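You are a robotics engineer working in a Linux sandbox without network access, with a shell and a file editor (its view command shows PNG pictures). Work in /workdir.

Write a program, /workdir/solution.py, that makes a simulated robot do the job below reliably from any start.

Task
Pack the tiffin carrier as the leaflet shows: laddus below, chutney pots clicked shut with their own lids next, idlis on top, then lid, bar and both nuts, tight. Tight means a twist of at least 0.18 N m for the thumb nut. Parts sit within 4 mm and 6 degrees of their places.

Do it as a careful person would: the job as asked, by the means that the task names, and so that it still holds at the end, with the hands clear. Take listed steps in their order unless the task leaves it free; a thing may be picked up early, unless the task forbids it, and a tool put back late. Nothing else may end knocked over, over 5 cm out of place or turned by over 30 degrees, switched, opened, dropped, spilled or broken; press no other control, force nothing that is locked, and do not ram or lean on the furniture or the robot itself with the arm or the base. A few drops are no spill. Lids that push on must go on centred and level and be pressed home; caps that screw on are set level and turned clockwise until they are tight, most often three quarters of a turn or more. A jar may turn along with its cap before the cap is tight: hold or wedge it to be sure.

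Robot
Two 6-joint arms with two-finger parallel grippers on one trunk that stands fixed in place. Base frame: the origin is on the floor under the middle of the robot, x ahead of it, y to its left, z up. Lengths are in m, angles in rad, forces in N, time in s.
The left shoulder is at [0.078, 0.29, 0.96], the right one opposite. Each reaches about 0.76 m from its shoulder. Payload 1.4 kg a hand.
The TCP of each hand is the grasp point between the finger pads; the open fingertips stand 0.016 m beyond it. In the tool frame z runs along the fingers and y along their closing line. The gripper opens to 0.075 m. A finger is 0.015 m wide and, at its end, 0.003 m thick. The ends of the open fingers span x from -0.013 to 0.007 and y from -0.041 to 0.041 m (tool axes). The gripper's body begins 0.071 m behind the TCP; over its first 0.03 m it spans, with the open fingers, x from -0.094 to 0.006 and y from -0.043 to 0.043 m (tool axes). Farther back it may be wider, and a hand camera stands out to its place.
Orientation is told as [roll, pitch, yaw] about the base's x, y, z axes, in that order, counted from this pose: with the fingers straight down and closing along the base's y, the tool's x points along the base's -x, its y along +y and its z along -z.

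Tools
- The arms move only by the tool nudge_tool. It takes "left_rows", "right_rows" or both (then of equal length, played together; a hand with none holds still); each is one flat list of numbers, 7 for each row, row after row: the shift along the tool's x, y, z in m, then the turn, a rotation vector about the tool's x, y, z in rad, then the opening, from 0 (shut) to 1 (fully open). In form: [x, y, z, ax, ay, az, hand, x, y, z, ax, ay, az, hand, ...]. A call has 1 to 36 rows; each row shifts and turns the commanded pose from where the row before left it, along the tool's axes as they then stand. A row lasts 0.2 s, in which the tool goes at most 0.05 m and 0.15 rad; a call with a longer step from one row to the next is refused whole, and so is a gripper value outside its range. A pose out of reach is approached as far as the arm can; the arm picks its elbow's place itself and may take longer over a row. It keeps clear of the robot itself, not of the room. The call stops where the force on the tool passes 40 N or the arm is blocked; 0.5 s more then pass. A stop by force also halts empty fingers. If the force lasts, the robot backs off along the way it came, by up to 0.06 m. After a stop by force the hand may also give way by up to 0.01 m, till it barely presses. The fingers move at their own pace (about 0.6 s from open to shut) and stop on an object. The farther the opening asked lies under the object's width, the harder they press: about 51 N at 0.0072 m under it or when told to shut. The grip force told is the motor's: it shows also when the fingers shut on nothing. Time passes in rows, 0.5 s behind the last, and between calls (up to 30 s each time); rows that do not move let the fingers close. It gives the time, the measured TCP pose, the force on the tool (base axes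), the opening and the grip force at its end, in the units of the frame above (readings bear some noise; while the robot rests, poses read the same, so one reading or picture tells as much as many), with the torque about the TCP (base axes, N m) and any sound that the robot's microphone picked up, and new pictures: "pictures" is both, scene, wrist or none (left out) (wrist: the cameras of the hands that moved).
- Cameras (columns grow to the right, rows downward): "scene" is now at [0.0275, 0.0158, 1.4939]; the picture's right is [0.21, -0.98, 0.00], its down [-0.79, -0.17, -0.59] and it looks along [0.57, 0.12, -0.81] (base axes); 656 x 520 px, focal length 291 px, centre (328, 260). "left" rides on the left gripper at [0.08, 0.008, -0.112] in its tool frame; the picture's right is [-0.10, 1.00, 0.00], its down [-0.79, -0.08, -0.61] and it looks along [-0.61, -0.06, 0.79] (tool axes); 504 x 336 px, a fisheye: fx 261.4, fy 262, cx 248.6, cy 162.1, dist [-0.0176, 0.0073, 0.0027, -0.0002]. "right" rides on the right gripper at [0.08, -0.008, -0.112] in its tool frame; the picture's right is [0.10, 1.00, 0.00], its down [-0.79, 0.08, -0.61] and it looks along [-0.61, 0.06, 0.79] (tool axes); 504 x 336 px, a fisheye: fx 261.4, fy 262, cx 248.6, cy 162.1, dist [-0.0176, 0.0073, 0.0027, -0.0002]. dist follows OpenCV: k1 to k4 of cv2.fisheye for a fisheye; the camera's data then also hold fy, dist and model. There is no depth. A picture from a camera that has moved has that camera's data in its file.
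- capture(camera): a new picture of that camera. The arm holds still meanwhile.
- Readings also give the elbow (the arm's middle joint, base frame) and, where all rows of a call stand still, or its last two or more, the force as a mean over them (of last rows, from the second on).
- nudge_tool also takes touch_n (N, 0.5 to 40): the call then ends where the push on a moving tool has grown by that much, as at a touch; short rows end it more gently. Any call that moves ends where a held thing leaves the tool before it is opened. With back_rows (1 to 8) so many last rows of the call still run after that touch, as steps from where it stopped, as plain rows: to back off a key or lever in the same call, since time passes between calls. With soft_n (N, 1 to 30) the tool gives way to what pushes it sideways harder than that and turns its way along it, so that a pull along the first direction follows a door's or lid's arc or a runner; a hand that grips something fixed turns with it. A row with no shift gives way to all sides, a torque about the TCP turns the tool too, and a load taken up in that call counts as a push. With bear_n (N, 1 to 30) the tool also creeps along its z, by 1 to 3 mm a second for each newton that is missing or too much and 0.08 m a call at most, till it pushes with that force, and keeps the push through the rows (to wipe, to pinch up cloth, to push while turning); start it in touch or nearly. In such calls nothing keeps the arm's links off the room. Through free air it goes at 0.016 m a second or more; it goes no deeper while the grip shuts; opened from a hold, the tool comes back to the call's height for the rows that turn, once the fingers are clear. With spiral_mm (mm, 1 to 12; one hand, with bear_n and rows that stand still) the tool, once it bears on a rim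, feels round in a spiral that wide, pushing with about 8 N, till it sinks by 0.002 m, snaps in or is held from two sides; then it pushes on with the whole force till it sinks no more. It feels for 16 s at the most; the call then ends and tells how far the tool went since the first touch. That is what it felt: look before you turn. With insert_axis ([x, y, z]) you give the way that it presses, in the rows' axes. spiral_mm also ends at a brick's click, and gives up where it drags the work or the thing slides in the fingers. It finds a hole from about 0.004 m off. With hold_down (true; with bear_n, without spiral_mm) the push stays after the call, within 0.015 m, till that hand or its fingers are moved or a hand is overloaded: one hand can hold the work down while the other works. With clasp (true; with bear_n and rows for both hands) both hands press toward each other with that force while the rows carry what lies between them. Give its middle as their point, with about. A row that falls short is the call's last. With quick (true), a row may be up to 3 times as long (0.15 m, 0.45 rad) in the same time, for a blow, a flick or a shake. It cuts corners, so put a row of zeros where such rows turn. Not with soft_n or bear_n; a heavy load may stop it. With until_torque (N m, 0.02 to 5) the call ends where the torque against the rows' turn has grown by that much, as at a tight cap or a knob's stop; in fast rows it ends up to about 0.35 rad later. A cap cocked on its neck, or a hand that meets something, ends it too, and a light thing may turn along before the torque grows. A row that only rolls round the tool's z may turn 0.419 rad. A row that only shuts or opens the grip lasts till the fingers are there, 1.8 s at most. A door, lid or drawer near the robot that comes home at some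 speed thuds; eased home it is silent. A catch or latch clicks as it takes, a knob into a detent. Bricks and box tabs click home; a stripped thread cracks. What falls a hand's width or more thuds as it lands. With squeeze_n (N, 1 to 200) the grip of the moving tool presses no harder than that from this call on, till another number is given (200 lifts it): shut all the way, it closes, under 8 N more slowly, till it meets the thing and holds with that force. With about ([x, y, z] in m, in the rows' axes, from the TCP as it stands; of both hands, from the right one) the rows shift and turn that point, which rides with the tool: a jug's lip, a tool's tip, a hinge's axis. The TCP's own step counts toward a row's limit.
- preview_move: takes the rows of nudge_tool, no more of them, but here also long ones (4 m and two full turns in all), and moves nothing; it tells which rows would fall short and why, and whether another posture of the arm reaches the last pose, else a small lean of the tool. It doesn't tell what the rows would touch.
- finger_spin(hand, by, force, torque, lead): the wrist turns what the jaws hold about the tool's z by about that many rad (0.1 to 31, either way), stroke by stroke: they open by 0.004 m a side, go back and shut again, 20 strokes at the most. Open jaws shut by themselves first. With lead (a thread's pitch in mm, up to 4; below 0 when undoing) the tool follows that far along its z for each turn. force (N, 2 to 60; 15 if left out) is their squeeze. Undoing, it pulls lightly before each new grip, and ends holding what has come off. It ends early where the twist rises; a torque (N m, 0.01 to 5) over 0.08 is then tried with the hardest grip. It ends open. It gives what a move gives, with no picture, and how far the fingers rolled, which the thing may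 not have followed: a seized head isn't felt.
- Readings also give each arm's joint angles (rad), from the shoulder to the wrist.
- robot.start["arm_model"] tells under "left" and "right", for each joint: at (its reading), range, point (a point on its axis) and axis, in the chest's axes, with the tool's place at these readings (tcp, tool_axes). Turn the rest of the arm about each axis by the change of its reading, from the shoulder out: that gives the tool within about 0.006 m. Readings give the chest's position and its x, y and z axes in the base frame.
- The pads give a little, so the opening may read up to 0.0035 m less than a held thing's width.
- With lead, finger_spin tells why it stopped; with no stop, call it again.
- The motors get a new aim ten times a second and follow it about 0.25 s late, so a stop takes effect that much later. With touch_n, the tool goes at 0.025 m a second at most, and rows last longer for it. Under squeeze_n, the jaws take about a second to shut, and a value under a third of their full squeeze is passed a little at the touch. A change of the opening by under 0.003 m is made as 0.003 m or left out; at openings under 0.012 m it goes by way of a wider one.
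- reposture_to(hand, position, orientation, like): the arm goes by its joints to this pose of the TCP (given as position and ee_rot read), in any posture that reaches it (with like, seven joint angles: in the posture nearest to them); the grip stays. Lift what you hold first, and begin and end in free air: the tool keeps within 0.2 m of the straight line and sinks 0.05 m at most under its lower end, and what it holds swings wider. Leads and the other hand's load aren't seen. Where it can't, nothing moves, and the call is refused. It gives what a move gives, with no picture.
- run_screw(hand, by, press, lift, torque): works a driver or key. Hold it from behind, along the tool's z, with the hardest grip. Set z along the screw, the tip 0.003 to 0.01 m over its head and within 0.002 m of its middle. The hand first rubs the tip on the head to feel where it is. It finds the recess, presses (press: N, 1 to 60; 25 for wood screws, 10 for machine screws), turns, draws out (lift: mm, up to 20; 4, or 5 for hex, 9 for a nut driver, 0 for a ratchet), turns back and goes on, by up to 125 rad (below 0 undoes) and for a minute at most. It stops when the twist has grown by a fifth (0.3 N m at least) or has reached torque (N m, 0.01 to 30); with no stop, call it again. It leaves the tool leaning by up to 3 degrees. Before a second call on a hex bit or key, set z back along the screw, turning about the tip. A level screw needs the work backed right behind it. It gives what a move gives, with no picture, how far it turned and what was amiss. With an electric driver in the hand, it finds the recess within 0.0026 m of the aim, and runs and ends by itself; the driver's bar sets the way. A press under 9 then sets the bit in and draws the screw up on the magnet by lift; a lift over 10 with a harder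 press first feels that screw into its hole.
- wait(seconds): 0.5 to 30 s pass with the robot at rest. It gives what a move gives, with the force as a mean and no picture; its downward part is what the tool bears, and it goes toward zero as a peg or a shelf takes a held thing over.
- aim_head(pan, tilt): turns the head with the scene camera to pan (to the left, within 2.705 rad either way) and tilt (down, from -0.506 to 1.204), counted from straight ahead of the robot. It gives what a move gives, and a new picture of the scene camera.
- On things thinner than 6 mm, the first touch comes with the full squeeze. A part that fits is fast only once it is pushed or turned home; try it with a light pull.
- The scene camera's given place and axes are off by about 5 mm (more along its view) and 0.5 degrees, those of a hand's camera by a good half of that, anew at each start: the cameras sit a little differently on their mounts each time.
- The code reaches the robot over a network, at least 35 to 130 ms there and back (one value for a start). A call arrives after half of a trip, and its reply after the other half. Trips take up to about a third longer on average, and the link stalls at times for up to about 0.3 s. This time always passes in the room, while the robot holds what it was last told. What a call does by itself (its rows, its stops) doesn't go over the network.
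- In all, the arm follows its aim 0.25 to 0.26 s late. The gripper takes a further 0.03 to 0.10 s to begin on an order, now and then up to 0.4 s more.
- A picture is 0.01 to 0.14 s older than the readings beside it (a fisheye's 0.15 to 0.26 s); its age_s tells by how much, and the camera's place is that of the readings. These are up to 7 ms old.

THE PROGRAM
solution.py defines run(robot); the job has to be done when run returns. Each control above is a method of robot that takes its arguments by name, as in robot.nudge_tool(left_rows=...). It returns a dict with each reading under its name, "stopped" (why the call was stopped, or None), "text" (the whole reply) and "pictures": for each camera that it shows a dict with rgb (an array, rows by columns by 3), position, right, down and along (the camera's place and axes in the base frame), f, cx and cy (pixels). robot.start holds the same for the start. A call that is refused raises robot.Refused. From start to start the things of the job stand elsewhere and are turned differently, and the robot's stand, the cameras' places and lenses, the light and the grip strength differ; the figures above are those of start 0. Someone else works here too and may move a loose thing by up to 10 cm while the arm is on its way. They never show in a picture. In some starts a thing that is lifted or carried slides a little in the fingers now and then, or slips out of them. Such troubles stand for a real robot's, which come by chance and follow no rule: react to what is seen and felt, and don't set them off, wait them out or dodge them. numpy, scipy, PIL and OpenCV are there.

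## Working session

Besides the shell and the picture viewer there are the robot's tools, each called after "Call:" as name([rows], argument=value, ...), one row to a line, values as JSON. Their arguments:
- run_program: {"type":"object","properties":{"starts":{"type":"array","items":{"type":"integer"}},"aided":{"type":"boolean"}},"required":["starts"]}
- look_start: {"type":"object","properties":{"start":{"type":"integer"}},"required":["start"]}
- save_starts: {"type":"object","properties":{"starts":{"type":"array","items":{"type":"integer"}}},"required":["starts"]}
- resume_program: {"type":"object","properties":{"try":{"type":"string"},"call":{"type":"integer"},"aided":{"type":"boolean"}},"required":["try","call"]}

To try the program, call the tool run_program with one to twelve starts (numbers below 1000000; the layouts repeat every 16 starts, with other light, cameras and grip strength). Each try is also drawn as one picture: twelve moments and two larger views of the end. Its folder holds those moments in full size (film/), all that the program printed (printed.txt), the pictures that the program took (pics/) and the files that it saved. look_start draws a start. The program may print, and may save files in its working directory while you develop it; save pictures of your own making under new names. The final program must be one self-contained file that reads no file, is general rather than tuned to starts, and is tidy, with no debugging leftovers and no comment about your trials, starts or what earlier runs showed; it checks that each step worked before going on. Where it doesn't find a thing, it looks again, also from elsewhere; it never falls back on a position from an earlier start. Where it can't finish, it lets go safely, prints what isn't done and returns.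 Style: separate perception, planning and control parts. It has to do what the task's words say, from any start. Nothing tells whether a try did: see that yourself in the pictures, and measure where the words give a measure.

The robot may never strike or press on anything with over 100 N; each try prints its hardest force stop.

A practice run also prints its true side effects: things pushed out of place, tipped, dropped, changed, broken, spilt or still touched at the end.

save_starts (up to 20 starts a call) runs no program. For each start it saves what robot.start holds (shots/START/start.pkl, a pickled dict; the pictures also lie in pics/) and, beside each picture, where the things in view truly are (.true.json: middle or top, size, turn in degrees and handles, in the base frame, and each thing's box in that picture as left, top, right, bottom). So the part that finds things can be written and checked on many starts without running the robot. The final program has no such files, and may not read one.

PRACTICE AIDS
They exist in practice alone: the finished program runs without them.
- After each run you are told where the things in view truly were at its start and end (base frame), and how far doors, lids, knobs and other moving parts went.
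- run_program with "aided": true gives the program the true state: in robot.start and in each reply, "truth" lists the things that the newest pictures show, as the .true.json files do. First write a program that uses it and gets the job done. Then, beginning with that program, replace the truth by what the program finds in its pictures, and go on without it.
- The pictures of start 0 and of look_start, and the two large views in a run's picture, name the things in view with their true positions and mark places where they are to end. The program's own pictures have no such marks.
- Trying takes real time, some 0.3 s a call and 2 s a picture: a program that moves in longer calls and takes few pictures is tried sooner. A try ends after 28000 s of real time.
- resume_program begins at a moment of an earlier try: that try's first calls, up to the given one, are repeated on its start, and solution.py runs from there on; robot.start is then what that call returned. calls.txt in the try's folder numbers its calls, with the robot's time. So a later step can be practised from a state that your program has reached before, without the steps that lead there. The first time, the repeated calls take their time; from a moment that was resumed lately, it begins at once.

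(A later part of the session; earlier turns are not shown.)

```bash
cd /workdir && cat src/a_geometry.py src/b_arm.py src/c_parts.py
```

```text
import cv2
import numpy as np
from scipy import ndimage
from scipy.spatial.transform import Rotation


class Setback(Exception):
    """Something did not go as planned; the step may be tried again."""


class Stopped(Setback):
    """The robot ended a move early."""


# =====================================================================================
# Geometry helpers. A pose is a 4 x 4 matrix; lengths are in m, angles in rad.
# =====================================================================================

EX, EY, EZ = np.eye(3)
FINGERS_DOWN = np.diag([-1.0, 1.0, -1.0])


def unit(v):
    v = np.asarray(v, float)
    return v / (np.linalg.norm(v, axis=-1, keepdims=True) + 1e-12)


def wrap(angle, period=2 * np.pi):
    return (angle + period / 2) % period - period / 2


def heading(angle):
    angle = np.asarray(angle, float)
    return np.stack([np.cos(angle), np.sin(angle), np.zeros_like(angle)], -1)


def bearing(v):
    return float(np.arctan2(v[1], v[0]))


def skew(v):
    return np.array([[0.0, -v[2], v[1]], [v[2], 0.0, -v[0]], [-v[1], v[0], 0.0]])


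def turn(vector):
    """Rotation matrix of a rotation vector."""
    return cv2.Rodrigues(np.asarray(vector, float).reshape(3, 1))[0]


def turn_vector(R):
    """Rotation vector of a rotation matrix."""
    s = np.array([R[2, 1] - R[1, 2], R[0, 2] - R[2, 0], R[1, 0] - R[0, 1]]) / 2
    sine, cosine = np.linalg.norm(s), (R[0, 0] + R[1, 1] + R[2, 2] - 1) / 2
    if cosine < -0.9:
        return Rotation.from_matrix(R).as_rotvec()
    return s * (np.arctan2(sine, cosine) / sine) if sine > 1e-9 else s


def orthonormal(M):
    U, _, V = np.linalg.svd(M)
    return U @ V


def pose(R=None, p=None):
    T = np.eye(4)
    if R is not None:
        T[:3, :3] = R
    if p is not None:
        T[:3, 3] = p
    return T


def flat_pose(x, y, z, yaw=0.0):
    return pose(turn(EZ * yaw), (x, y, z))


def inverse(T):
    return pose(T[:3, :3].T, -T[:3, :3].T @ T[:3, 3])


def apply(T, points):
    return np.asarray(points, float) @ T[:3, :3].T + T[:3, 3]


def shifted(T, by):
    return pose(T[:3, :3], T[:3, 3] + by)


def yaw_of(T):
    return bearing(T[:3, 0])


def lean_of(T):
    return float(np.arccos(np.clip(T[2, 2], -1, 1)))


def small_move(x):
    """Pose of a small move, given as shift and rotation vector."""
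    return pose(turn(x[3:6]), x[:3])


def move_of(T):
    return np.r_[T[:3, 3], turn_vector(T[:3, :3])]


def adjoint(T):
    """Carries a small move from the frame T into its parent frame."""
    A = np.zeros((6, 6))
    A[:3, :3] = A[3:, 3:] = T[:3, :3]
    A[:3, 3:] = skew(T[:3, 3]) @ T[:3, :3]
    return A


def blend(A, B, t):
    return pose(A[:3, :3] @ turn(t * turn_vector(A[:3, :3].T @ B[:3, :3])), A[:3, 3] + t * (B[:3, 3] - A[:3, 3]))


def gap(A, B):
    """Distance and angle between two poses."""
    return (float(np.linalg.norm(A[:3, 3] - B[:3, 3])),
            float(np.linalg.norm(turn_vector(A[:3, :3].T @ B[:3, :3]))))


def turned_about(T, point, vector):
    R = turn(vector)
    return pose(R, point - R @ point) @ T


def about(axis, angles):
    """Stack of rotations about one of the coordinate axes."""
    angles = np.asarray(angles, float)
    R = np.zeros(angles.shape + (3, 3))
    i, j = (axis + 1) % 3, (axis + 2) % 3
    R[..., axis, axis] = 1
    R[..., i, i] = R[..., j, j] = np.cos(angles)
    R[..., j, i] = np.sin(angles)
    R[..., i, j] = -R[..., j, i]
    return R


def hand_pose(c):
    """Hand poses from rows of x, y, z, roll, pitch, yaw; at zero angles the fingers point down."""
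    c = np.asarray(c, float)
    T = np.zeros(c.shape[:-1] + (4, 4))
    T[..., :3, :3] = about(2, c[..., 5]) @ about(1, c[..., 4]) @ about(0, c[..., 3]) @ FINGERS_DOWN
    T[..., :3, 3] = c[..., :3]
    T[..., 3, 3] = 1
    return T


def hand_coordinates(T):
    return np.r_[T[:3, 3], Rotation.from_matrix(T[:3, :3] @ FINGERS_DOWN).as_euler("xyz")]


def grid(*axes):
    """All combinations of the given values, one in each row."""
    return np.stack(np.meshgrid(*axes, indexing="ij"), -1).reshape(-1, len(axes)).astype(float)


# =====================================================================================
# Arm model: ideal kinematics, and the errors that lie between readings and real hand.
# =====================================================================================

JOINT_SLOTS = [0, 1, 3, 4, 5, 6]
MAX_OPENING = 0.075


def read_pose(reply, hand):
    return hand_pose([*reply[hand + "_position"], *reply[hand + "_ee_rot"]])


def camera_pose(shot):
    axes = np.array([shot["right"], shot["down"], shot["along"]], float).T
    return pose(orthonormal(axes), shot["position"])


def finger_spheres():
    """Spheres (x, y, z, radius) that fill the finger on the tool's +y side when it is shut."""
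    spheres = []
    for z in (14.5, 11, 7, 3, -2, -7, -12, -18, -25, -33, -42, -54):
        r = np.interp(z, (-65, -50, -12, 16), (11, 10.5, 3, 1.5))
        back = np.interp(z, (-45, -32, 16), (-88, -55, -8)) + 1.2 * r
        count = int((7.5 - r - back) / max(5, 1.3 * r)) + 2
        spheres += [(x, r, z, r) for x in np.linspace(back, 7.5 - r, count)]
    spheres += [(x, 17, -60, 5) for x in np.linspace(-84, 4, 12)]
    return np.array(spheres) / 1000


FINGER = finger_spheres()
PALM = np.vstack([grid(np.linspace(-78, -10, 5), np.linspace(-29, 29, 4), [-82], [17]),
                  grid(np.linspace(-88, 0, 12), [-39, 39], [-72, -94], [6]),
                  grid([-88, 0], np.linspace(-32, 32, 9), [-72, -94], [6]),
                  grid([-44], [0], [-110, -130, -150], [31])]) / 1000
CAMERA_BOOM = np.vstack([grid(np.linspace(-10, 65, 7), [0], [-126], [10]), [[85, 0, -122, 23]]]) / 1000


def hand_spheres(opening):
    """The gripper and its camera, in the tool frame."""
    finger = FINGER + [0, opening / 2, 0, 0]
    return np.vstack([finger, finger * [1, -1, 1, 1], PALM, CAMERA_BOOM])


def carried(T, spheres):
    """Spheres after a move by a pose, or by each of a stack of poses."""
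    centres = spheres[:, :3] @ np.swapaxes(T[..., :3, :3], -1, -2) + T[..., None, :3, 3]
    return np.concatenate([centres, np.broadcast_to(spheres[:, 3:], centres.shape[:-1] + (1,))], -1)


class Kinematics:
    """Closed-form kinematics of a yaw-pitch-pitch-pitch-yaw-roll arm; works on stacks."""

    def __init__(self, start, hand):
        model = start["arm_model"][hand]
        chest = np.array(start["chest position"], float)
        points = np.array(model["point"])[JOINT_SLOTS] + chest
        axes = unit(np.array(model["axis"])[JOINT_SLOTS])
        tool = pose(orthonormal(np.array(model["tool_axes"]).T), np.array(model["tcp"]) + chest)
        self.limits = np.array(model["range"])[JOINT_SLOTS]
        self.shoulder = np.r_[points[0, :2], points[1, 2]]
        wrist = points[4] + axes[4] * ((points[5] - points[4]) @ axes[4])
        self.links = [np.linalg.norm(b - a) for a, b in
                      zip([self.shoulder, *points[1:4]], [*points[1:4], wrist])]
        self.wrist = apply(inverse(tool), wrist) * [1, 0, 1]
        self.sign, self.zero = np.ones(6), np.zeros(6)
        ideal = self.solve(tool)
        self.sign = np.sign((self.chain(ideal)[2] * axes).sum(1))
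        self.zero = ideal - self.sign * np.array(model["at"])[JOINT_SLOTS]

    def chain(self, q):
        """Tool pose, and a point and the direction of each joint's axis."""
        c = np.asarray(q) * self.sign + self.zero
        swing = about(2, c[..., 0])
        upper, fore, wrist = (swing @ about(1, c[..., 1:k].sum(-1)) for k in (2, 3, 4))
        p1 = self.shoulder + self.links[0] * swing[..., 0]
        p2 = p1 + self.links[1] * upper[..., 2]
        p3 = p2 + self.links[2] * fore[..., 0]
        p4 = p3 - self.links[3] * wrist[..., 2]
        R = wrist @ about(0, c[..., 4]) @ about(2, c[..., 5])
        T = np.zeros(c.shape[:-1] + (4, 4))
        T[..., :3, :3] = R @ FINGERS_DOWN
        T[..., :3, 3] = p4 - T[..., :3, :3] @ self.wrist
        T[..., 3, 3] = 1
        points = np.stack([0 * p1 + self.shoulder, p1, p2, p3, p4, p4], -2)
        axes = np.stack([swing[..., 2]] + [swing[..., 1]] * 3 + [wrist[..., 0], R[..., 2]], -2)
        return T, points, axes * self.sign[:, None]

    def tool(self, q):
        return self.chain(q)[0]

    def solve(self, T):
        """Joint angles for a tool pose; NaN where it is out of reach."""
        w = T[..., :3, 3] + T[..., :3, :3] @ self.wrist - self.shoulder
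        c0 = np.arctan2(w[..., 1], w[..., 0])
        M = about(2, -c0) @ T[..., :3, :3] @ FINGERS_DOWN
        c4 = np.arcsin(np.clip(-M[..., 1, 2], -1, 1))
        c5 = np.arctan2(M[..., 1, 0], M[..., 1, 1])
        pitch = np.arctan2(M[..., 0, 2], M[..., 2, 2])
        ahead = np.hypot(w[..., 0], w[..., 1]) - self.links[0] + self.links[3] * np.sin(pitch)
        up = w[..., 2] + self.links[3] * np.cos(pitch)
        a, b, d = self.links[1], self.links[2], np.hypot(ahead, up)
        with np.errstate(invalid="ignore"):
            c1 = np.arctan2(ahead, up) - np.arccos((a * a + d * d - b * b) / (2 * a * d))
        fore = np.arctan2(a * np.cos(c1) - up, ahead - a * np.sin(c1))
        c = np.stack([c0, c1, fore - c1, pitch - fore, c4, c5], -1)
        return (c - self.zero) * self.sign

    def slack(self, q):
        """Least distance of any joint from its end, the stretched elbow included."""
        room = np.minimum(q - self.limits[:, 0], self.limits[:, 1] - q).min(-1)
        bend = q[..., 2] * self.sign[2] + self.zero[2] + np.pi / 2
        return np.nan_to_num(np.minimum(room, (bend - 0.2) / 2), nan=-1.0)

    def weight_torques(self, q):
        """Rough torque of the links' weight about each joint."""
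        T, P, A = self.chain(q)
        hand = T[..., :3, 3] + T[..., :3, :3] @ [-0.04, 0.0, -0.09]
        middles = np.concatenate([(P[..., :5, :] + P[..., 1:, :]) / 2, hand[..., None, :]], -2)
        weights = 9.81 * np.array([0.0, 1.2, 1.0, 0.45, 0.4, 0.9])
        borne = np.triu(np.tile(weights, (6, 1)))
        lever = borne @ middles - borne.sum(1)[:, None] * P
        return (np.cross(lever, -EZ) * A).sum(-1)


class ArmModel:
    """Where the hand and its camera really are, given the readings and learnt errors."""

    OFFSET, BASE, SAG, PLAY, DRIFT, MOUNT = (slice(6 * i, 6 * i + 6) for i in range(6))
    DRIFT_SPREAD = np.array([0.0005] * 3 + [0.002] * 3)
    SPREAD = np.r_[0.015, 0.02, 0.02, 0.05, 0.04, 0.05,
                   0.012, 0.008, 0.008, 0.015, 0.025, 0.015,
                   0.0, 0.001, 0.0015, 0.005, 0.005, 0.0,
                   0.0015, 0.0005, 0.0005, 0.001, 0.001, 0.001,
                   DRIFT_SPREAD,
                   0.003, 0.003, 0.003, 0.004, 0.004, 0.004]

    def __init__(self, start, hand):
        self.hand = hand
        self.kin = Kinematics(start, hand)
        self.errors = np.zeros(36)
        self.errors[self.SAG] = [0.0, 0.0005, 0.0005, 0.005, 0.005, 0.0]
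        self.errors[self.PLAY] = [0.002, 0.0, 0.0, 0.0005, 0.0015, 0.001]
        self.side = np.zeros(6)
        self.q = np.array(start[hand + "_joint angles"])[JOINT_SLOTS]
        self.read(start)
        self.stated_mount = inverse(read_pose(start, hand)) @ camera_pose(start["pictures"][hand])

    def read(self, reply, way=()):
        """Takes new readings; way lists joint angles that were passed since the last."""
        q = np.array(reply[self.hand + "_joint angles"])[JOINT_SLOTS]
        T, P, A = self.kin.chain(q)
        told = read_pose(reply, self.hand)
        J = np.vstack([np.cross(A, T[:3, 3] - P).T / 1e-4, A.T / 4e-4, np.eye(6) / 8e-4])
        miss = np.r_[(told[:3, 3] - T[:3, 3]) / 1e-4, turn_vector(told[:3, :3] @ T[:3, :3].T) / 4e-4, np.zeros(6)]
        for passed in [*way, q + np.linalg.lstsq(J, miss, rcond=None)[0]]:
            self.side = self.side_after(self.side, passed - self.q)
            self.q = passed
        self.opening = float(reply[self.hand + "_grip_width"])

    def side_after(self, side, step):
        """Which flank of its play each joint lies on (-1 to 1) after a step."""
        return np.clip(side + step / np.maximum(self.errors[self.PLAY], 0.001), -1, 1)

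    def base(self):
        at = pose(p=self.kin.shoulder)
        return at @ small_move(self.errors[self.BASE]) @ inverse(at)

    def bend(self, q, side):
        e = self.errors
        return e[self.OFFSET] + e[self.SAG] * self.kin.weight_torques(q) - e[self.PLAY] * side

    def tool(self, q=None):
        q = self.q if q is None else q
        return self.base() @ self.kin.tool(q + self.bend(q, self.side)) @ small_move(self.errors[self.DRIFT])

    def mount(self):
        return self.stated_mount @ small_move(self.errors[self.MOUNT])

    def camera(self):
        return self.tool() @ self.mount()

    def solve(self, T, side=0.0):
        """Readings at which the real hand is at T."""
        links = self.kin.solve(inverse(self.base()) @ T @ inverse(small_move(self.errors[self.DRIFT])))
        return links - self.bend(links - self.errors[self.OFFSET], side)

    def slack(self, T):
        return self.kin.slack(self.solve(T))

    def link_spheres(self, q):
        """Spheres that fill the arm from its shoulder to its wrist."""
        P = apply(self.base(), self.kin.chain(q + self.errors[self.OFFSET])[1])
        ahead = unit(np.cross(P[..., 4, :] - P[..., 3, :], np.cross(P[..., 2, :] - P[..., 1, :],
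                                                                    P[..., 3, :] - P[..., 2, :])))
        centres = [P[..., j, :] + t * (P[..., j + 1, :] - P[..., j, :]) for j in (1, 2) for t in np.arange(6) / 6]
        centres += [P[..., 3, :], P[..., 4, :], P[..., 4, :] + 0.045 * ahead]
        radii = np.array([0.055] * 7 + [0.045] * 6 + [0.038, 0.032])
        centres = np.stack(centres, -2)
        return np.concatenate([centres, np.broadcast_to(radii[:, None], centres.shape[:-1] + (1,))], -1)

    def spheres(self):
        return np.vstack([carried(self.tool(), hand_spheres(self.opening)), self.link_spheres(self.q)])

    def sensitivity(self):
        """How the real hand moves (base axes) with each of the errors."""
        _, P, A = self.kin.chain(self.q + self.bend(self.q, self.side))
        joints = adjoint(self.base()) @ np.vstack([np.cross(P, A).T, A.T])
        return np.hstack([joints, adjoint(pose(p=self.kin.shoulder)), joints * self.kin.weight_torques(self.q),
                          -joints * self.side, adjoint(self.tool()), np.zeros((6, 6))])


# =====================================================================================
# The parts. Each has its origin in the middle of its underside and its x along the
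# line of the rods. An outline is a list of edges: points, directions along the edge,
# outward directions, and the shade in which the part stands out from what lies behind.
# Its bulk is a list of upright cans: x, y, inner radius, outer radius, bottom, top.
# =====================================================================================

TABLE_Z = 0.74
TRAY_HALF_X, TRAY_HALF_Y, TRAY_RIM, TRAY_FLOOR = 0.160, 0.155, 0.0146, 0.004
ROD_X, ROD_R, ROD_TOP, THREAD_START = 0.0685, 0.0025, 0.181, 0.163
PLATE_R, PLATE_H, LUG_X, LUG_Y, LUG_H = 0.060, 0.004, 0.079, 0.010, 0.005
TIN_R, TIN_H, TIN_WALL, TIN_FLOOR, DIVIDER_H = 0.0586, 0.048, 0.002, 0.002, 0.014
EAR_R, HOLE_R, EAR_H, TIN_EAR_Z, LID_EAR_Z = 0.0088, 0.0035, 0.003, 0.0446, 0.0061
LID_R, LID_EDGE, KNOB_R, KNOB_TOP = 0.0586, 0.0037, 0.0169, 0.0185
LADDU_R, LADDU_CUP = 0.0172, 0.002
IDLI_R, IDLI_H, IDLI_ROUND = 0.0192, 0.023, 0.010
POT_R, POT_FOOT, POT_H, SEAT_X, SEAT_R, SEAT_H = 0.0216, 0.0205, 0.0266, 0.026, 0.023, 0.005
CAP_R, CAP_H = 0.0245, 0.0093
BAR_X, BAR_Y, BAR_TOP, BAR_HOLE_R = 0.0795, 0.011, 0.016, 0.0035
HANDLE_X, HANDLE_R, HANDLE_Z, STAY_X = 0.021, 0.007, 0.048, 0.024
NUT_R, NUT_H, BORE_R = 0.011, 0.013, 0.0025


def ring(centre, radius, shade, count, arc=(0.0, 2 * np.pi), out=1):
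    a = arc[0] + (arc[1] - arc[0]) * (np.arange(count) + 0.5) / count
    return centre + radius * heading(a), heading(a + np.pi / 2), out * heading(a), shade


def line(a, b, out, shade, count):
    a, b = np.asarray(a, float), np.asarray(b, float)
    t = (np.arange(count)[:, None] + 0.5) / count
    return a + t * (b - a), np.tile(unit(b - a), (count, 1)), np.tile(unit(out), (count, 1)), shade


def cylinder_sides(eye, a, b, radius, shade, count):
    """The two straight edges of a cylinder's silhouette."""
    axis = unit(b - a)
    toward = eye - a - axis * ((eye - a) @ axis)
    cosine = min(radius / np.linalg.norm(toward), 1.0)
    outs = [cosine * unit(toward) + s * np.sqrt(1 - cosine ** 2) * np.cross(axis, unit(toward)) for s in (1, -1)]
    return [line(a + radius * out, b + radius * out, out, shade, count) for out in outs]


def rounded(eye, centre, radius, corner, shade, count):
    """Silhouette of a disc whose edge is rounded with the radius corner; a ball if both are equal."""
    view = unit(eye - centre)
    u = unit(np.cross(view, EX + 0.01 * EY))
    a = 2 * np.pi * np.arange(count)[:, None] / count
    out = np.cos(a) * u + np.sin(a) * np.cross(view, u)
    for _ in range(3):
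        points = centre + (radius - corner) * unit(out * [1, 1, 0]) + corner * out
        rays = unit(eye - points)
        out = unit(out - rays * (out * rays).sum(1, keepdims=True))
    return points, np.cross(rays, out), out, shade


def upright_outline(eye, foot, top, height, shade):
    """Silhouette of a squat upright cylinder or cone."""
    a = bearing(eye)
    return [ring(EZ * height, top, shade, 22, (a + 1.7, a + 2 * np.pi - 1.7)),
            ring(EZ * 0.0, foot, shade, 18, (a - 1.35, a + 1.35))]


def ear_edges(z):
    edges = []
    for a in (0.0, np.pi):
        centre = ROD_X * heading(a) + EZ * z
        edges += [ring(centre, EAR_R, "steel", 18, (a - 2.2, a + 2.2)), ring(centre, HOLE_R, "steel", 10, out=-1)]
    return edges


def rim_edges(radius, z):
    return [ring(EZ * z, radius, "steel", 36, (a + 0.2, a + np.pi - 0.2)) for a in (0.0, np.pi)]


class Part:
    name = ""
    period = None       # turn after which the part looks the same; None if it is round
    radius = 0.0
    height = 0.0
    face = 0.0          # height at which it shows as a patch of its colour
    colour = "grey"

    def __repr__(self):
        return self.name

    def outline(self, eye):
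        raise NotImplementedError

    def cans(self):
        return [(0, 0, 0, self.radius, 0, self.height)]


class Tray(Part):
    name, period, radius, height, colour = "tray", np.pi, TRAY_HALF_X, TRAY_RIM, "purple"

    def outline(self, eye):
        x, y, z, c = TRAY_HALF_X, TRAY_HALF_Y, TRAY_RIM, 0.025
        return ([line((s * x, c - y, z), (s * x, y - c, z), s * EX, "purple", 24) for s in (1, -1)]
                + [line((c - x, s * y, z), (x - c, s * y, z), s * EY, "purple", 24) for s in (1, -1)])

    def cans(self):
        return []


class Frame(Part):
    name, period, radius, height, face = "frame", np.pi, PLATE_R, PLATE_H, PLATE_H

    def outline(self, eye):
        edges = [ring(EZ * PLATE_H, PLATE_R, "steel", 30, (a + 0.3, a + np.pi - 0.3)) for a in (0.0, np.pi)]
        for s in (1, -1):
            edges.append(line((s * LUG_X, -LUG_Y, LUG_H), (s * LUG_X, LUG_Y, LUG_H), s * EX, "steel", 5))
            edges += [line((s * (PLATE_R + 0.003), t * LUG_Y, LUG_H), (s * LUG_X, t * LUG_Y, LUG_H), t * EY, "steel", 5)
                      for t in (1, -1)]
            foot, far = s * ROD_X * EX, bearing(s * ROD_X * EX - eye)
            edges += cylinder_sides(eye, foot + EZ * THREAD_START, foot + EZ * (ROD_TOP - 0.001), ROD_R, "steel", 8)
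            edges.append(ring(foot + EZ * ROD_TOP, ROD_R, "steel", 4, (far - 0.8, far + 0.8)))
        return edges

    def cans(self):
        return ([(0, 0, 0, PLATE_R, 0, PLATE_H)]
                + [(s * ROD_X, 0, 0, r, 0, z) for s in (1, -1) for r, z in ((LUG_Y, LUG_H), (ROD_R, ROD_TOP))])


class Tin(Part):
    name, period, radius, height, face = "tin", np.pi, TIN_R, TIN_H, TIN_H

    def outline(self, eye):
        return rim_edges(TIN_R, TIN_H) + ear_edges(TIN_EAR_Z)

    def cans(self):
        return ([(0, 0, TIN_R - TIN_WALL, TIN_R, 0, TIN_H), (0, 0, 0, TIN_R, 0, TIN_FLOOR)]
                + [(s * ROD_X, 0, HOLE_R, EAR_R, TIN_EAR_Z - EAR_H, TIN_EAR_Z) for s in (1, -1)])


class Lid(Part):
    name, period, radius, height, face = "lid", np.pi, LID_R, KNOB_TOP, LID_EDGE

    def outline(self, eye):
        return rim_edges(LID_R, LID_EDGE) + ear_edges(LID_EAR_Z)

    def cans(self):
        return ([(0, 0, 0, LID_R, 0, LID_EDGE), (0, 0, 0, KNOB_R, 0, KNOB_TOP)]
                + [(s * ROD_X, 0, HOLE_R, EAR_R, LID_EAR_Z - EAR_H, LID_EAR_Z) for s in (1, -1)])


class Laddu(Part):
    name, radius, height, face, colour = "laddu", LADDU_R, 2 * LADDU_R, LADDU_R, "orange"

    def outline(self, eye):
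        return [rounded(eye, EZ * LADDU_R, LADDU_R, LADDU_R, "orange", 32)]

    def cans(self):
        return [(0, 0, 0, LADDU_R * r, 0, LADDU_R * (1 + h)) for r, h in ((1, 0.4), (0.85, 0.75), (0.55, 1))]


class Idli(Part):
    name, radius, height, face, colour = "idli", IDLI_R, IDLI_H, IDLI_H / 2, "white"

    def outline(self, eye):
        return [rounded(eye, EZ * IDLI_H / 2, IDLI_R, IDLI_ROUND, "pale", 32)]

    def cans(self):
        return [(0, 0, 0, IDLI_R, 0, 0.7 * IDLI_H), (0, 0, 0, 0.75 * IDLI_R, 0, IDLI_H)]


class Pot(Part):
    radius, height, face = POT_R, POT_H, POT_H / 2

    def __init__(self, colour):
        self.name, self.colour = colour + " pot", colour

    def outline(self, eye):
        return upright_outline(eye, POT_FOOT, POT_R, POT_H, self.colour)


class Cap(Part):
    radius, height, face = CAP_R, CAP_H, CAP_H / 2

    def __init__(self, colour):
        self.name, self.colour = colour + " pot lid", colour

    def outline(self, eye):
        return upright_outline(eye, CAP_R, CAP_R, CAP_H, self.colour)


class Bar(Part):
    name, period, radius, height, face = "bar", np.pi, BAR_Y, BAR_TOP, BAR_TOP

    def outline(self, eye):
        x, y, z = BAR_X, BAR_Y, BAR_TOP
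        edges = [line((-x, s * y, z), (x, s * y, z), s * EY, "steel", 24) for s in (1, -1)]
        edges += [line((s * x, -y, z), (s * x, y, z), s * EX, "steel", 8) for s in (1, -1)]
        return edges

    def cans(self):
        return ([(x, 0, 0, BAR_Y, 0, BAR_TOP) for x in np.linspace(-ROD_X, ROD_X, 9)]
                + [(x, 0, 0, HANDLE_R, HANDLE_Z - HANDLE_R, HANDLE_Z + HANDLE_R) for x in np.linspace(-0.018, 0.018, 5)])


class Nut(Part):
    name, radius, height, face, colour = "nut", NUT_R, NUT_H, NUT_H / 2, "black"

    def outline(self, eye):
        return upright_outline(eye, NUT_R, NUT_R, NUT_H, "dark")
```

```bash
cd /workdir && cat src/d_picture.py src/e_world.py
```

```text
# =====================================================================================
# Perception 1: single pictures. Finds the edges of a part and fits its pose to them.
# =====================================================================================

SHADES = {"orange": (0.7, 0.0, -0.7), "pale": (0.0, 0.7, -0.7), "green": (-0.5, 0.8, -0.3),
          "red": (0.8, -0.4, -0.4), "purple": (-0.5, -0.3, 0.8), "dark": (-0.4, -0.3, -0.7)}
SHADE_ROW = {name: i for i, name in enumerate([*SHADES, "steel"])}
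TRAY_RGB = np.array([105.0, 92.0, 141.0])
HUES = {"purple": (0.13, 0.40), "wood": (0.33, -0.25), "orange": (0.56, -0.85), "red": (0.95, 0.0),
        "green": (-0.45, -0.5), "grey": (0.0, 0.0)}     # log of red and of blue over green
LEAST_CONTRAST = 2.0
PIXEL_NOISE = 0.5


def joined(edges):
    points, along, out = (np.vstack([edge[i] for edge in edges]) for i in range(3))
    return points, along, out, np.concatenate([np.full(len(edge[0]), SHADE_ROW[edge[3]]) for edge in edges])


def hidden(points, eye, cans, margin):
    """Which points cannot be seen from the eye because a can, grown by the margin, is in the way."""
    if len(cans) == 0:
        return np.zeros(len(points), bool)
    d = (eye - points)[:, None]
    o = points[:, None, :2] - cans[:, :2]
    a, b, c = (d[..., :2] ** 2).sum(-1) + 1e-12, (o * d[..., :2]).sum(-1), (o ** 2).sum(-1)

    def crossing(radius):
        root = np.sqrt(np.maximum(b * b - a * (c - np.maximum(radius, 0) ** 2), 0))
        return (-b - root) / a, (-b + root) / a

    rise = np.maximum(d[..., 2], 1e-6)
    first, last = crossing(cans[:, 3] + margin)
    first = np.maximum(np.maximum(first, (cans[:, 4] - margin - points[:, 2:]) / rise), 0)
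    last = np.minimum(np.minimum(last, (cans[:, 5] + margin - points[:, 2:]) / rise), 1)
    bore_first, bore_last = crossing(np.where(cans[:, 2] > 0, cans[:, 2] - margin, 0))
    return ((first < last) & ~((first >= bore_first) & (last <= bore_last))).any(1)


def colour_gains(shot):
    """Gains that give the trays their usual colour, and the number of pixels they rest on."""
    rgb = cv2.GaussianBlur(np.asarray(shot["rgb"], np.float32)[..., :3], (0, 0), 1.5)
    r, g, b = np.moveaxis(np.log(rgb + 6), 2, 0)
    purple = (r + b - 2 * g > 0.3) & (b > r) & (g > 3.5)
    if purple.sum() < 500:
        return np.ones(3), 0
    return TRAY_RGB / np.median(rgb[purple], 0), int(purple.sum())


class Picture:
    def __init__(self, camera, shot, gains):
        self.camera = camera
        self.stated = camera_pose(shot)
        self.focal = np.array([shot["f"], shot.get("fy", shot["f"])], float)
        self.centre = np.array([shot["cx"], shot["cy"]], float)
        self.fisheye = shot.get("dist")
        self.rgb = cv2.GaussianBlur(np.asarray(shot["rgb"], np.float32)[..., :3], (0, 0), 0.7) * np.float32(gains)
        chroma = np.linalg.norm(self.rgb - self.rgb.mean(2, keepdims=True), axis=2)
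        self.shades = np.vstack([self.rgb @ np.float32(v) for v in SHADES.values()] + [-chroma])
        self.free = np.zeros(self.rgb.shape[:2], np.uint8)
        self.free[3:-3, 3:-3] = 1
        if self.fisheye is not None:
            v, u = np.indices(self.free.shape)
            self.free[np.hypot(u - self.centre[0], v - self.centre[1]) > self.focal[0]] = 0

    def lens(self, angle):
        square, k = np.minimum(angle ** 2, 2.5), self.fisheye
        return 1 + square * (k[0] + square * (k[1] + square * (k[2] + square * k[3])))

    def pixel(self, points):
        """Pixels of points that are given in the camera's frame."""
        if self.fisheye is None:
            return points[..., :2] / np.maximum(points[..., 2:], 1e-3) * self.focal + self.centre
        r = np.hypot(points[..., 0], points[..., 1]) + 1e-12
        angle = np.arctan2(r, points[..., 2])
        return points[..., :2] * (angle * self.lens(angle) / r)[..., None] * self.focal + self.centre

    def ray(self, pixels):
        m = (np.asarray(pixels, float) - self.centre) / self.focal
        if self.fisheye is None:
            return unit(np.concatenate([m, np.ones_like(m[..., :1])], -1))
        angle = r = np.linalg.norm(m, axis=-1) + 1e-12
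        for _ in range(4):
            angle = r / self.lens(angle)
        return np.concatenate([m * (np.sin(angle) / r)[..., None], np.cos(angle)[..., None]], -1)

    def cover(self, spheres, margin):
        """Marks what lies behind these spheres (camera's frame) as out of sight."""
        distance = np.linalg.norm(spheres[:, :3], axis=1)
        near = (spheres[:, 2] > 0.25 * distance) & (distance > 1.3 * spheres[:, 3])
        sizes = self.focal[0] * spheres[:, 3] / (distance if self.fisheye is not None else np.abs(spheres[:, 2]) + 1e-6)
        for at, size in zip(self.pixel(spheres[near, :3]), sizes[near]):
            cv2.circle(self.free, (int(round(at[0])), int(round(at[1]))), int(1.05 * size + margin), 0, -1)

    def index(self, pixels):
        return tuple(np.clip(np.round(pixels[..., i]), 0, self.free.shape[1 - i] - 1).astype(int) for i in (1, 0))

    def is_free(self, pixels):
        return self.free[self.index(pixels)] > 0

    def has_colour(self, pixels, colour):
        rgb = self.rgb[self.index(pixels)]
        level, logs = rgb.mean(-1), np.log(rgb + 6)
        hue = logs[..., [0, 2]] - logs[..., 1:2]
        nearest = np.array(list(HUES))[np.linalg.norm(hue[..., None, :] - list(HUES.values()), axis=-1).argmin(-1)]
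        if colour == "white":
            return (nearest == "grey") & (level > 115)
        if colour == "black":
            return ((nearest == "grey") | (nearest == "purple")) & (level < 60)
        return nearest == colour

    def line_strength(self, points, across):
        """How clearly a thin line runs through these points (camera's frame)."""
        at = [self.pixel(points + k * across) for k in (-0.003, -0.0007, 0.0007, 0.003)]
        levels = np.log(np.array([self.rgb[self.index(a)].mean(-1) + 10 for a in at]))
        return np.abs(np.diff(levels, axis=0)).sum(0) - np.abs(levels[0] - levels[3]), self.is_free(at[1])

    def shade_at(self, pixels, rows):
        rows_each = self.free.shape[0]
        v = np.clip(pixels[..., 1], 0, rows_each - 1) + rows * rows_each
        return cv2.remap(self.shades, np.float32(pixels[..., 0]), np.float32(v), cv2.INTER_LINEAR,
                         borderMode=cv2.BORDER_REPLICATE)

    def project_edges(self, points, along, out):
        """Pixels, tangents and outward normals of edge points given in the camera's frame."""
        at = self.pixel(points)
        tangent = unit(self.pixel(points + 1e-4 * along) - at)
        normal = tangent[..., ::-1] * [1, -1]
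        normal *= np.sign((normal * (self.pixel(points + 1e-4 * out) - at)).sum(-1, keepdims=True) + 1e-15)
        return at, tangent, normal

    def seek_edges(self, at, tangent, normal, rows, reach):
        """How far outward the best edge lies from each pixel, within reach; NaN where there is none."""
        steps = np.arange(-reach - 1.5, reach + 1.6, 0.5)
        scan = at[:, None] + steps[:, None] * normal[:, None]
        profile = sum(self.shade_at(scan + k * tangent[:, None], rows[:, None]) for k in (-1.2, 0.0, 1.2)) / 3
        fall, steps = (profile[:, :-4] - profile[:, 4:]) / 2, steps[3:-3]
        before, middle, after = fall[:, :-2], fall[:, 1:-1], fall[:, 2:]
        peak = (middle >= before) & (middle > after) & (middle > LEAST_CONTRAST) & self.is_free(scan[:, 3:-3])
        score = np.where(peak, middle, 0) * np.exp(-0.5 * (steps / reach) ** 2)
        best = np.arange(len(at)), score.argmax(1)
        fine = 0.25 * (before - after)[best] / np.minimum((before - 2 * middle + after)[best], -1e-6)
        return np.where(score[best] > 0, steps[best[1]] + fine, np.nan)


class Sighting:
    """The pose of a part in the camera's frame, fitted to its edges in one picture."""

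    def __init__(self, picture, part, guess, doubt, shown):
        self.pose, self.support, self.share = guess, 0, 0.0
        self.expected = 0
        reach = None
        while reach != 2.0:
            R = self.pose[:3, :3]
            points, along, out, rows = (a[shown] for a in joined(part.outline(inverse(self.pose)[:3, 3])))
            seen = apply(self.pose, points)
            at, tangent, normal = picture.project_edges(seen, along @ R.T, out @ R.T)
            scale = picture.focal[0] / np.linalg.norm(seen, axis=1)
            if reach is None:
                reach = self.first_reach(points, scale, doubt)
            else:
                reach = max(0.6 * reach, 2.0)
            free = picture.is_free(at)
            offset = picture.seek_edges(at, tangent, normal, rows, reach)
            found = free & ~np.isnan(offset)
            self.expected = int(free.sum())
            if found.sum() < 6:
                return
            edge = at[found] + offset[found, None] * normal[found]
            planes = unit(np.cross(picture.ray(edge), along[found] @ R.T))
            planes *= (np.sign((planes * (out[found] @ R.T)).sum(1)) * scale[found])[:, None]
            spacing = np.median(np.linalg.norm(np.diff(at, axis=0), axis=1))
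            for width in (reach / 2, reach / 3, max(reach / 5, 0.6)):
                miss = (planes * apply(self.pose, points[found])).sum(1)
                local = planes @ self.pose[:3, :3]
                J = np.c_[local, np.cross(points[found], local)]
                weight = min(spacing / 3, 1.0) / (1 + (miss / (2 * width)) ** 2) ** 2 / max(width * 0.8, PIXEL_NOISE) ** 2
                H, slope = self.information(J, miss, weight, normal[found])
                moved = move_of(inverse(guess) @ self.pose)
                step = doubt @ np.linalg.solve(np.eye(6) + H @ doubt, H @ moved - slope) - moved
                self.pose = guess @ small_move(moved + step)
        values, axes = np.linalg.eigh(H)
        sure = values > 1e-9 * values[-1]
        self.rows = (axes[:, sure] * np.sqrt(values[sure])).T
        self.rest = -(axes[:, sure] / np.sqrt(values[sure])).T @ (slope + H @ step)
        self.support = int((np.abs(miss + J @ step) < 0.8).sum())
        self.share = self.support / self.expected

    @staticmethod
    def first_reach(points, scale, doubt):
        spread = [np.trace(G @ doubt @ G.T) for G in (np.c_[np.eye(3), -skew(p)] for p in points[::7])]
        return float(np.clip(2.0 * np.sqrt(max(spread)) * np.median(scale), 3.5, 40.0))

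    @staticmethod
    def information(J, miss, weight, normals):
        """Normal equations, less what a common bias of the edges or of the shape could explain."""
        bias = np.c_[0.25 * np.ones(len(J)), 0.12 * normals, J * np.r_[[0.00012] * 3, [0.002] * 3]]
        A = np.c_[J, miss]
        cross = A.T @ (bias * weight[:, None])
        M = A.T @ (A * weight[:, None]) - cross @ np.linalg.solve(np.eye(9) + bias.T @ (bias * weight[:, None]), cross.T)
        return M[:6, :6], M[:6, 6]


# =====================================================================================
# Perception 2: the world. One Kalman filter holds the errors of both arms, of the scene
# camera and of every thing's pose, so each picture calibrates the robot as well.
# =====================================================================================

HANDS = ("left", "right")
CELL = 0.002
GOOD_SHARE = 0.5


def other_hand(hand):
    return HANDS[1 - HANDS.index(hand)]


def on_level(shift, yaw):
    """Spread of a pose that may change only by sliding on a level top."""
    return np.array([shift, shift, 0.0, 0.0, 0.0, yaw])


def all_round(shift, angle):
    return np.array([shift] * 3 + [angle] * 3)


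class Thing:
    def __init__(self, part, T, slot):
        self.part = part
        self.pose = T           # in the holder's tool frame while it is held, else in the base frame
        self.slot = slot
        self.holder = None
        self.packed = False     # moves along with the frame
        self.covered = False    # no longer worth looking for
        self.lost = False
        self.sight = "unseen"   # in the last picture: "seen", "missed" or "unseen"
        self.share = 0.0

    def __repr__(self):
        return self.part.name


class World:
    def __init__(self, start):
        self.arms = {hand: ArmModel(start, hand) for hand in HANDS}
        self.slots = {"left": slice(0, 36), "right": slice(36, 72), "scene": slice(72, 78)}
        self.doubt = np.diag(np.r_[ArmModel.SPREAD, ArmModel.SPREAD, 0.005, 0.005, 0.008, [0.01] * 3] ** 2)
        self.scene_error = np.zeros(6)
        self.last_q = {hand: arm.q for hand, arm in self.arms.items()}
        self.gains = {camera: (np.ones(3), 0) for camera in self.slots}
        self.things = []

    # ---- state ----

    def add(self, part, T, spread):
        n = len(self.doubt)
        self.things.append(Thing(part, T, slice(n, n + 6)))
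        self.doubt = np.pad(self.doubt, (0, 6))
        self.doubt[n:, n:] = np.diag(spread ** 2)
        return self.things[-1]

    def all(self, kind):
        return [thing for thing in self.things if isinstance(thing.part, kind)]

    def where(self, thing):
        return self.arms[thing.holder].tool() @ thing.pose if thing.holder else thing.pose

    def camera(self, picture):
        if picture.camera == "scene":
            return picture.stated @ small_move(self.scene_error)
        return self.arms[picture.camera].camera()

    def cans(self, without=(), kinds=Part):
        """Bulk of the things, in the base frame."""
        rows = [np.zeros((0, 6))]
        for thing in self.all(kinds):
            cans = np.array(thing.part.cans(), float).reshape(-1, 6)
            if thing not in without and not thing.lost:
                feet = apply(self.where(thing), cans[:, [0, 1, 4]])
                rows.append(np.c_[feet[:, :2], cans[:, 2:4], feet[:, 2], feet[:, 2] + cans[:, 5] - cans[:, 4]])
        return np.vstack(rows)

    def ground(self, point):
        """Height of the tray or table under a point."""
        for tray in self.all(Tray):
            x, y, _ = np.abs(apply(inverse(tray.pose), point))
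            if x < TRAY_HALF_X and y < TRAY_HALF_Y:
                return TABLE_Z + TRAY_FLOOR
        return TABLE_Z

    def hand_motion(self, hand):
        J = np.zeros((6, len(self.doubt)))
        if hand:
            J[:, self.slots[hand]] = self.arms[hand].sensitivity()
        return J

    def camera_motion(self, picture):
        J = self.hand_motion(picture.camera if picture.camera in HANDS else None)
        last = self.slots[picture.camera].stop
        J[:, last - 6:last] = adjoint(self.camera(picture))
        return J

    def relative_motion(self, thing, motion):
        """How a thing moves (in its own frame) with the state, against something that has this motion."""
        J = adjoint(inverse(self.where(thing))) @ (self.hand_motion(thing.holder) - motion)
        J[:, thing.slot] += np.eye(6)
        return J

    def correct(self, x):
        for hand, arm in self.arms.items():
            arm.errors = arm.errors + x[self.slots[hand]]
        self.scene_error = self.scene_error + x[self.slots["scene"]]
        for thing in self.things:
            thing.pose = thing.pose @ small_move(x[thing.slot])

    def loosen(self, things, spread, about_pose=None):
        """These things may have moved together by so much, in the axes of a pose (else of the first)."""
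        about_pose = self.where(things[0]) if about_pose is None else about_pose
        G = np.zeros((len(self.doubt), 6))
        for thing in things:
            G[thing.slot] = adjoint(inverse(self.where(thing)) @ about_pose) * spread
        self.doubt += G @ G.T

    def group(self, thing):
        return [thing] + [other for other in self.things if thing.packed and other.packed and other is not thing]

    def hand_over(self, thing, holder):
        """Lets a thing ride with a hand, or with the table if the holder is None."""
        T, J = self.where(thing), self.relative_motion(thing, self.hand_motion(holder))
        self.doubt[thing.slot] = J @ self.doubt
        self.doubt[:, thing.slot] = self.doubt @ J.T
        thing.holder = holder
        thing.pose = inverse(self.arms[holder].tool()) @ T if holder else T

    def put(self, thing, T, spread):
        """Sets a thing's pose (base frame) afresh."""
        thing.pose, thing.holder, thing.lost = T, None, False
        self.doubt[thing.slot] = 0
        self.doubt[:, thing.slot] = 0
        self.doubt[thing.slot, thing.slot] = np.diag(spread ** 2)

    def let_drift(self):
        """What the arm models do not explain changes as the arms move."""
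        for hand, arm in self.arms.items():
            keep = 0.98 * np.exp(-np.linalg.norm((arm.q - self.last_q[hand]) * [3, 3, 3, 2, 2, 1]))
            index = np.arange(len(self.doubt))[self.slots[hand]][ArmModel.DRIFT]
            arm.errors[ArmModel.DRIFT] *= keep
            self.doubt[index] *= keep
            self.doubt[:, index] *= keep
            self.doubt[index, index] += (1 - keep ** 2) * ArmModel.DRIFT_SPREAD ** 2
            self.last_q[hand] = arm.q

    # ---- pictures ----

    def develop(self, camera, shot):
        """Makes a picture of a shot: colours balanced, the robot masked out."""
        (old, weight), (new, count) = self.gains[camera], colour_gains(shot)
        if count:
            self.gains[camera] = (old * weight + new * count) / (weight + count), weight + count
        picture = Picture(camera, shot, self.gains[camera][0])
        self.let_drift()
        to_camera = inverse(self.camera(picture))
        for hand, arm in self.arms.items():
            if hand == camera:
                picture.cover(carried(to_camera @ arm.tool(), hand_spheres(arm.opening)[:-len(CAMERA_BOOM)]), 4)
            else:
                picture.cover(carried(to_camera, arm.spheres()), 5)
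        return picture

    def shown(self, picture, part, T, without):
        """Which points of a part's outline are in plain view at this pose."""
        camera = self.camera(picture)
        eye = apply(inverse(T), camera[:3, 3])
        points = joined(part.outline(eye))[0]
        seen = apply(inverse(camera) @ T, points)
        shown = (seen[:, 2] > 0.02) & (np.linalg.norm(seen, axis=1) < (1.5 if picture.camera == "scene" else 0.55))
        if (shown & picture.is_free(picture.pixel(seen))).sum() < 8:
            return np.zeros(len(points), bool)
        if part.period:
            shown &= ~hidden(points, eye, np.array(part.cans()), -0.0007)
        return shown & ~hidden(apply(T, points) + 0.0015 * EZ, camera[:3, 3], self.cans(without), 0.001)

    def observe(self, picture, tries=1):
        """Fits every known thing in the picture, the surest first, and learns from each."""
        for thing in sorted(self.things, key=lambda t: (t.holder != picture.camera, -t.part.radius)):
            thing.sight = "unseen"
            if not (thing.covered or thing.lost):
                self.track(picture, thing, tries)

    def track(self, picture, thing, tries=1):
        shown = self.shown(picture, thing.part, self.where(thing), [thing])
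        if not shown.any():
            return
        J = self.relative_motion(thing, self.camera_motion(picture))
        doubt = J @ self.doubt @ J.T + np.diag(on_level(0.001, 0.015 if thing.part.period else 0.0) ** 2)
        guess = inverse(self.camera(picture)) @ self.where(thing)
        best, dice = None, np.random.default_rng(0)
        for attempt in range(tries):
            off = dice.multivariate_normal(np.zeros(6), doubt, check_valid="ignore") * (attempt > 0)
            sighting = Sighting(picture, thing.part, guess @ small_move(off), doubt, shown)
            if best is None or sighting.support > best.support:
                best = sighting
            if best.share > 0.7:
                break
        thing.share = best.share
        if best.expected < max(12, 0.2 * len(shown)):
            return
        if best.share >= GOOD_SHARE:
            thing.sight = "seen"
            self.fuse(picture, thing, best)
        elif best.share < 0.35:
            thing.sight = "missed"

    def fuse(self, picture, thing, sighting):
        def linearised():
            miss = move_of(inverse(self.where(thing)) @ self.camera(picture) @ sighting.pose)
            H = sighting.rows @ self.relative_motion(thing, self.camera_motion(picture))
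            return sighting.rows @ miss + sighting.rest, H, H @ self.doubt @ H.T + np.eye(len(H))

        miss, H, S = linearised()
        if miss @ np.linalg.solve(S, miss) > 30:
            if thing.holder:
                self.loosen([thing], all_round(0.002, 0.04))
            elif thing.packed:
                self.loosen(self.group(thing), on_level(0.002, 0.02))
                self.loosen([thing], all_round(0.0005, 0.005))
            else:
                self.loosen([thing], on_level(0.003, 0.03 if thing.part.period else 0.0))
            miss, H, S = linearised()
        noise = max(1.0, miss @ np.linalg.solve(S, miss) / 12)
        x = np.zeros(len(self.doubt))
        for _ in range(2):
            miss, H, S = linearised()
            gain = np.linalg.solve(S + (noise ** 2 - 1) * np.eye(len(H)), H @ self.doubt).T
            step = gain @ (miss + H @ x) - x
            self.correct(step)
            x += step
        self.doubt -= gain @ H @ self.doubt
        self.doubt = (self.doubt + self.doubt.T) / 2

    # ---- finding things afresh ----

    def top_view(self, picture, colour, centre, half):
        """Cells on a level through the centre: their places, which have the colour, which are in view."""
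        ticks = np.arange(-half, half, CELL)
        places = (grid(ticks, ticks, [0.0]) + centre).reshape(len(ticks), len(ticks), 3)
        seen = apply(inverse(self.camera(picture)), places)
        at = picture.pixel(seen)
        free = picture.is_free(at) & (seen[..., 2] > 0.02)
        return places, np.float32(free & picture.has_colour(at, colour)), np.float32(free)

    def find_trays(self, picture):
        """Poses of the trays that show in the picture."""
        places, purple, _ = self.top_view(picture, "purple", np.array([0.55, 0.0, TABLE_Z + TRAY_RIM]), 0.85)
        purple = cv2.morphologyEx(np.uint8(purple), cv2.MORPH_OPEN, np.ones((3, 3), np.uint8))
        labels, count = ndimage.label(ndimage.binary_closing(purple, iterations=3))
        poses = []
        for label in range(1, count + 1):
            points = np.float32(places[labels == label][:, :2])
            if len(points) * CELL ** 2 > 0.025:
                (x, y), size, angle = cv2.minAreaRect(points)
                if 0.27 < min(size) and max(size) < 0.38:
                    poses.append(flat_pose(x, y, TABLE_Z, wrap(np.radians(angle), np.pi / 2)))
        return poses

    def patches(self, picture, part, centre, half):
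        """Places and turns at which a patch of the part's colour has about its shape, the best first."""
        places, coloured, free = self.top_view(picture, part.colour, centre + EZ * part.face, half + 0.09)
        cans = np.array(part.cans(), float)
        size = int((np.abs(cans[:, 0]) + cans[:, 3]).max() / CELL) + 6
        cells = grid(*[np.arange(-size, size + 1) * CELL] * 2, [0.0])
        yaws = np.arange(0, part.period, np.pi / 18) if part.period else [0.0]
        scores = []
        for yaw in yaws:
            local = cells @ turn(EZ * yaw)
            outside = (np.linalg.norm(local[:, None, :2] - cans[:, :2], axis=2) - cans[:, 3]).min(1)
            score = 0.0
            for sign, kernel in ((1, (outside < 0) & (outside > -0.025)), (-1, (outside > 0.003) & (outside < 0.011))):
                kernel = np.float32(kernel.reshape(2 * size + 1, -1)) / kernel.sum()
                score += sign * cv2.filter2D(coloured, -1, kernel) / np.maximum(cv2.filter2D(free, -1, kernel), 0.6)
            scores.append(score)
        best = np.max(scores, 0)
        near = np.abs(places - centre)[..., :2].max(-1) < half
        peaks = np.argwhere(near & (best > 0.22) & (best >= ndimage.maximum_filter(best, 11)))
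        peaks = sorted(map(tuple, peaks), key=lambda cell: -best[cell])[:10]
        return [(places[cell], yaws[np.argmax([score[cell] for score in scores])]) for cell in peaks]

    def is_vacant(self, part, T):
        return not any(self.overlaps(part, T, other.part, other.pose) for other in self.things
                       if not (other.lost or other.holder))

    def find(self, picture, part, centre, half, level=None):
        """Poses at which a part that is not yet known shows near a place, the clearest first."""
        level_at = self.ground if level is None else lambda point: level
        found = []
        for place, yaw in self.patches(picture, part, np.r_[centre[:2], level_at(centre)], half):
            T = flat_pose(*place[:2], level_at(place), yaw)
            if not self.is_vacant(part, T):
                continue
            camera, shown = self.camera(picture), self.shown(picture, part, T, [])
            if shown.sum() < 0.4 * len(shown):
                continue
            doubt = np.diag(np.array([0.004, 0.004, 0.001, 0.004, 0.004, 0.1 if part.period else 0.0]) ** 2)
            sighting = Sighting(picture, part, inverse(camera) @ T, doubt, shown)
            if sighting.share > 0.6 and sighting.expected > 0.4 * len(shown):
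                T = camera @ sighting.pose
                found.append((sighting.support, flat_pose(*T[:2, 3], level_at(place), yaw_of(T))))
        return [T for _, T in sorted(found, key=lambda pair: -pair[0])]

    @staticmethod
    def overlaps(part, T, other, other_T):
        if isinstance(other, Tray) or not -other.height + 0.005 < other_T[2, 3] - T[2, 3] < part.height - 0.005:
            return False
        return any(np.linalg.norm((apply(other_T, [x, y, 0]) - T[:3, 3])[:2]) < 0.8 * (r + part.radius)
                   for x, y, _, r, _, _ in other.cans() if not (other.height > part.height + 0.01 and r > 0.05
                                                                and T[2, 3] > other_T[2, 3] + 0.001))

    def seat_evidence(self, picture, tin):
        """Positive where a tin shows the two seats of the pots, negative where it shows dividers."""
        T = inverse(self.camera(picture)) @ self.where(tin)
        eye = inverse(T)[:3, 3]
        seats = [ring(np.array([s * SEAT_X, 0, SEAT_H]), SEAT_R, "steel", 40) for s in (1, -1)]
        walls = [line(-0.05 * a + EZ * DIVIDER_H, 0.05 * a + EZ * DIVIDER_H, b, "steel", 40) for a, b in ((EX, EY), (EY, EX))]
        means = []
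        for points, _, out, _ in (joined(seats), joined(walls)):
            strength, free = picture.line_strength(apply(T, points), out @ T[:3, :3].T)
            free &= ~hidden(points, eye, np.array(tin.part.cans()), 0.001)
            if free.sum() < 20:
                return 0.0
            means.append(np.median(strength[free]))
        return float(means[0] - means[1])
```

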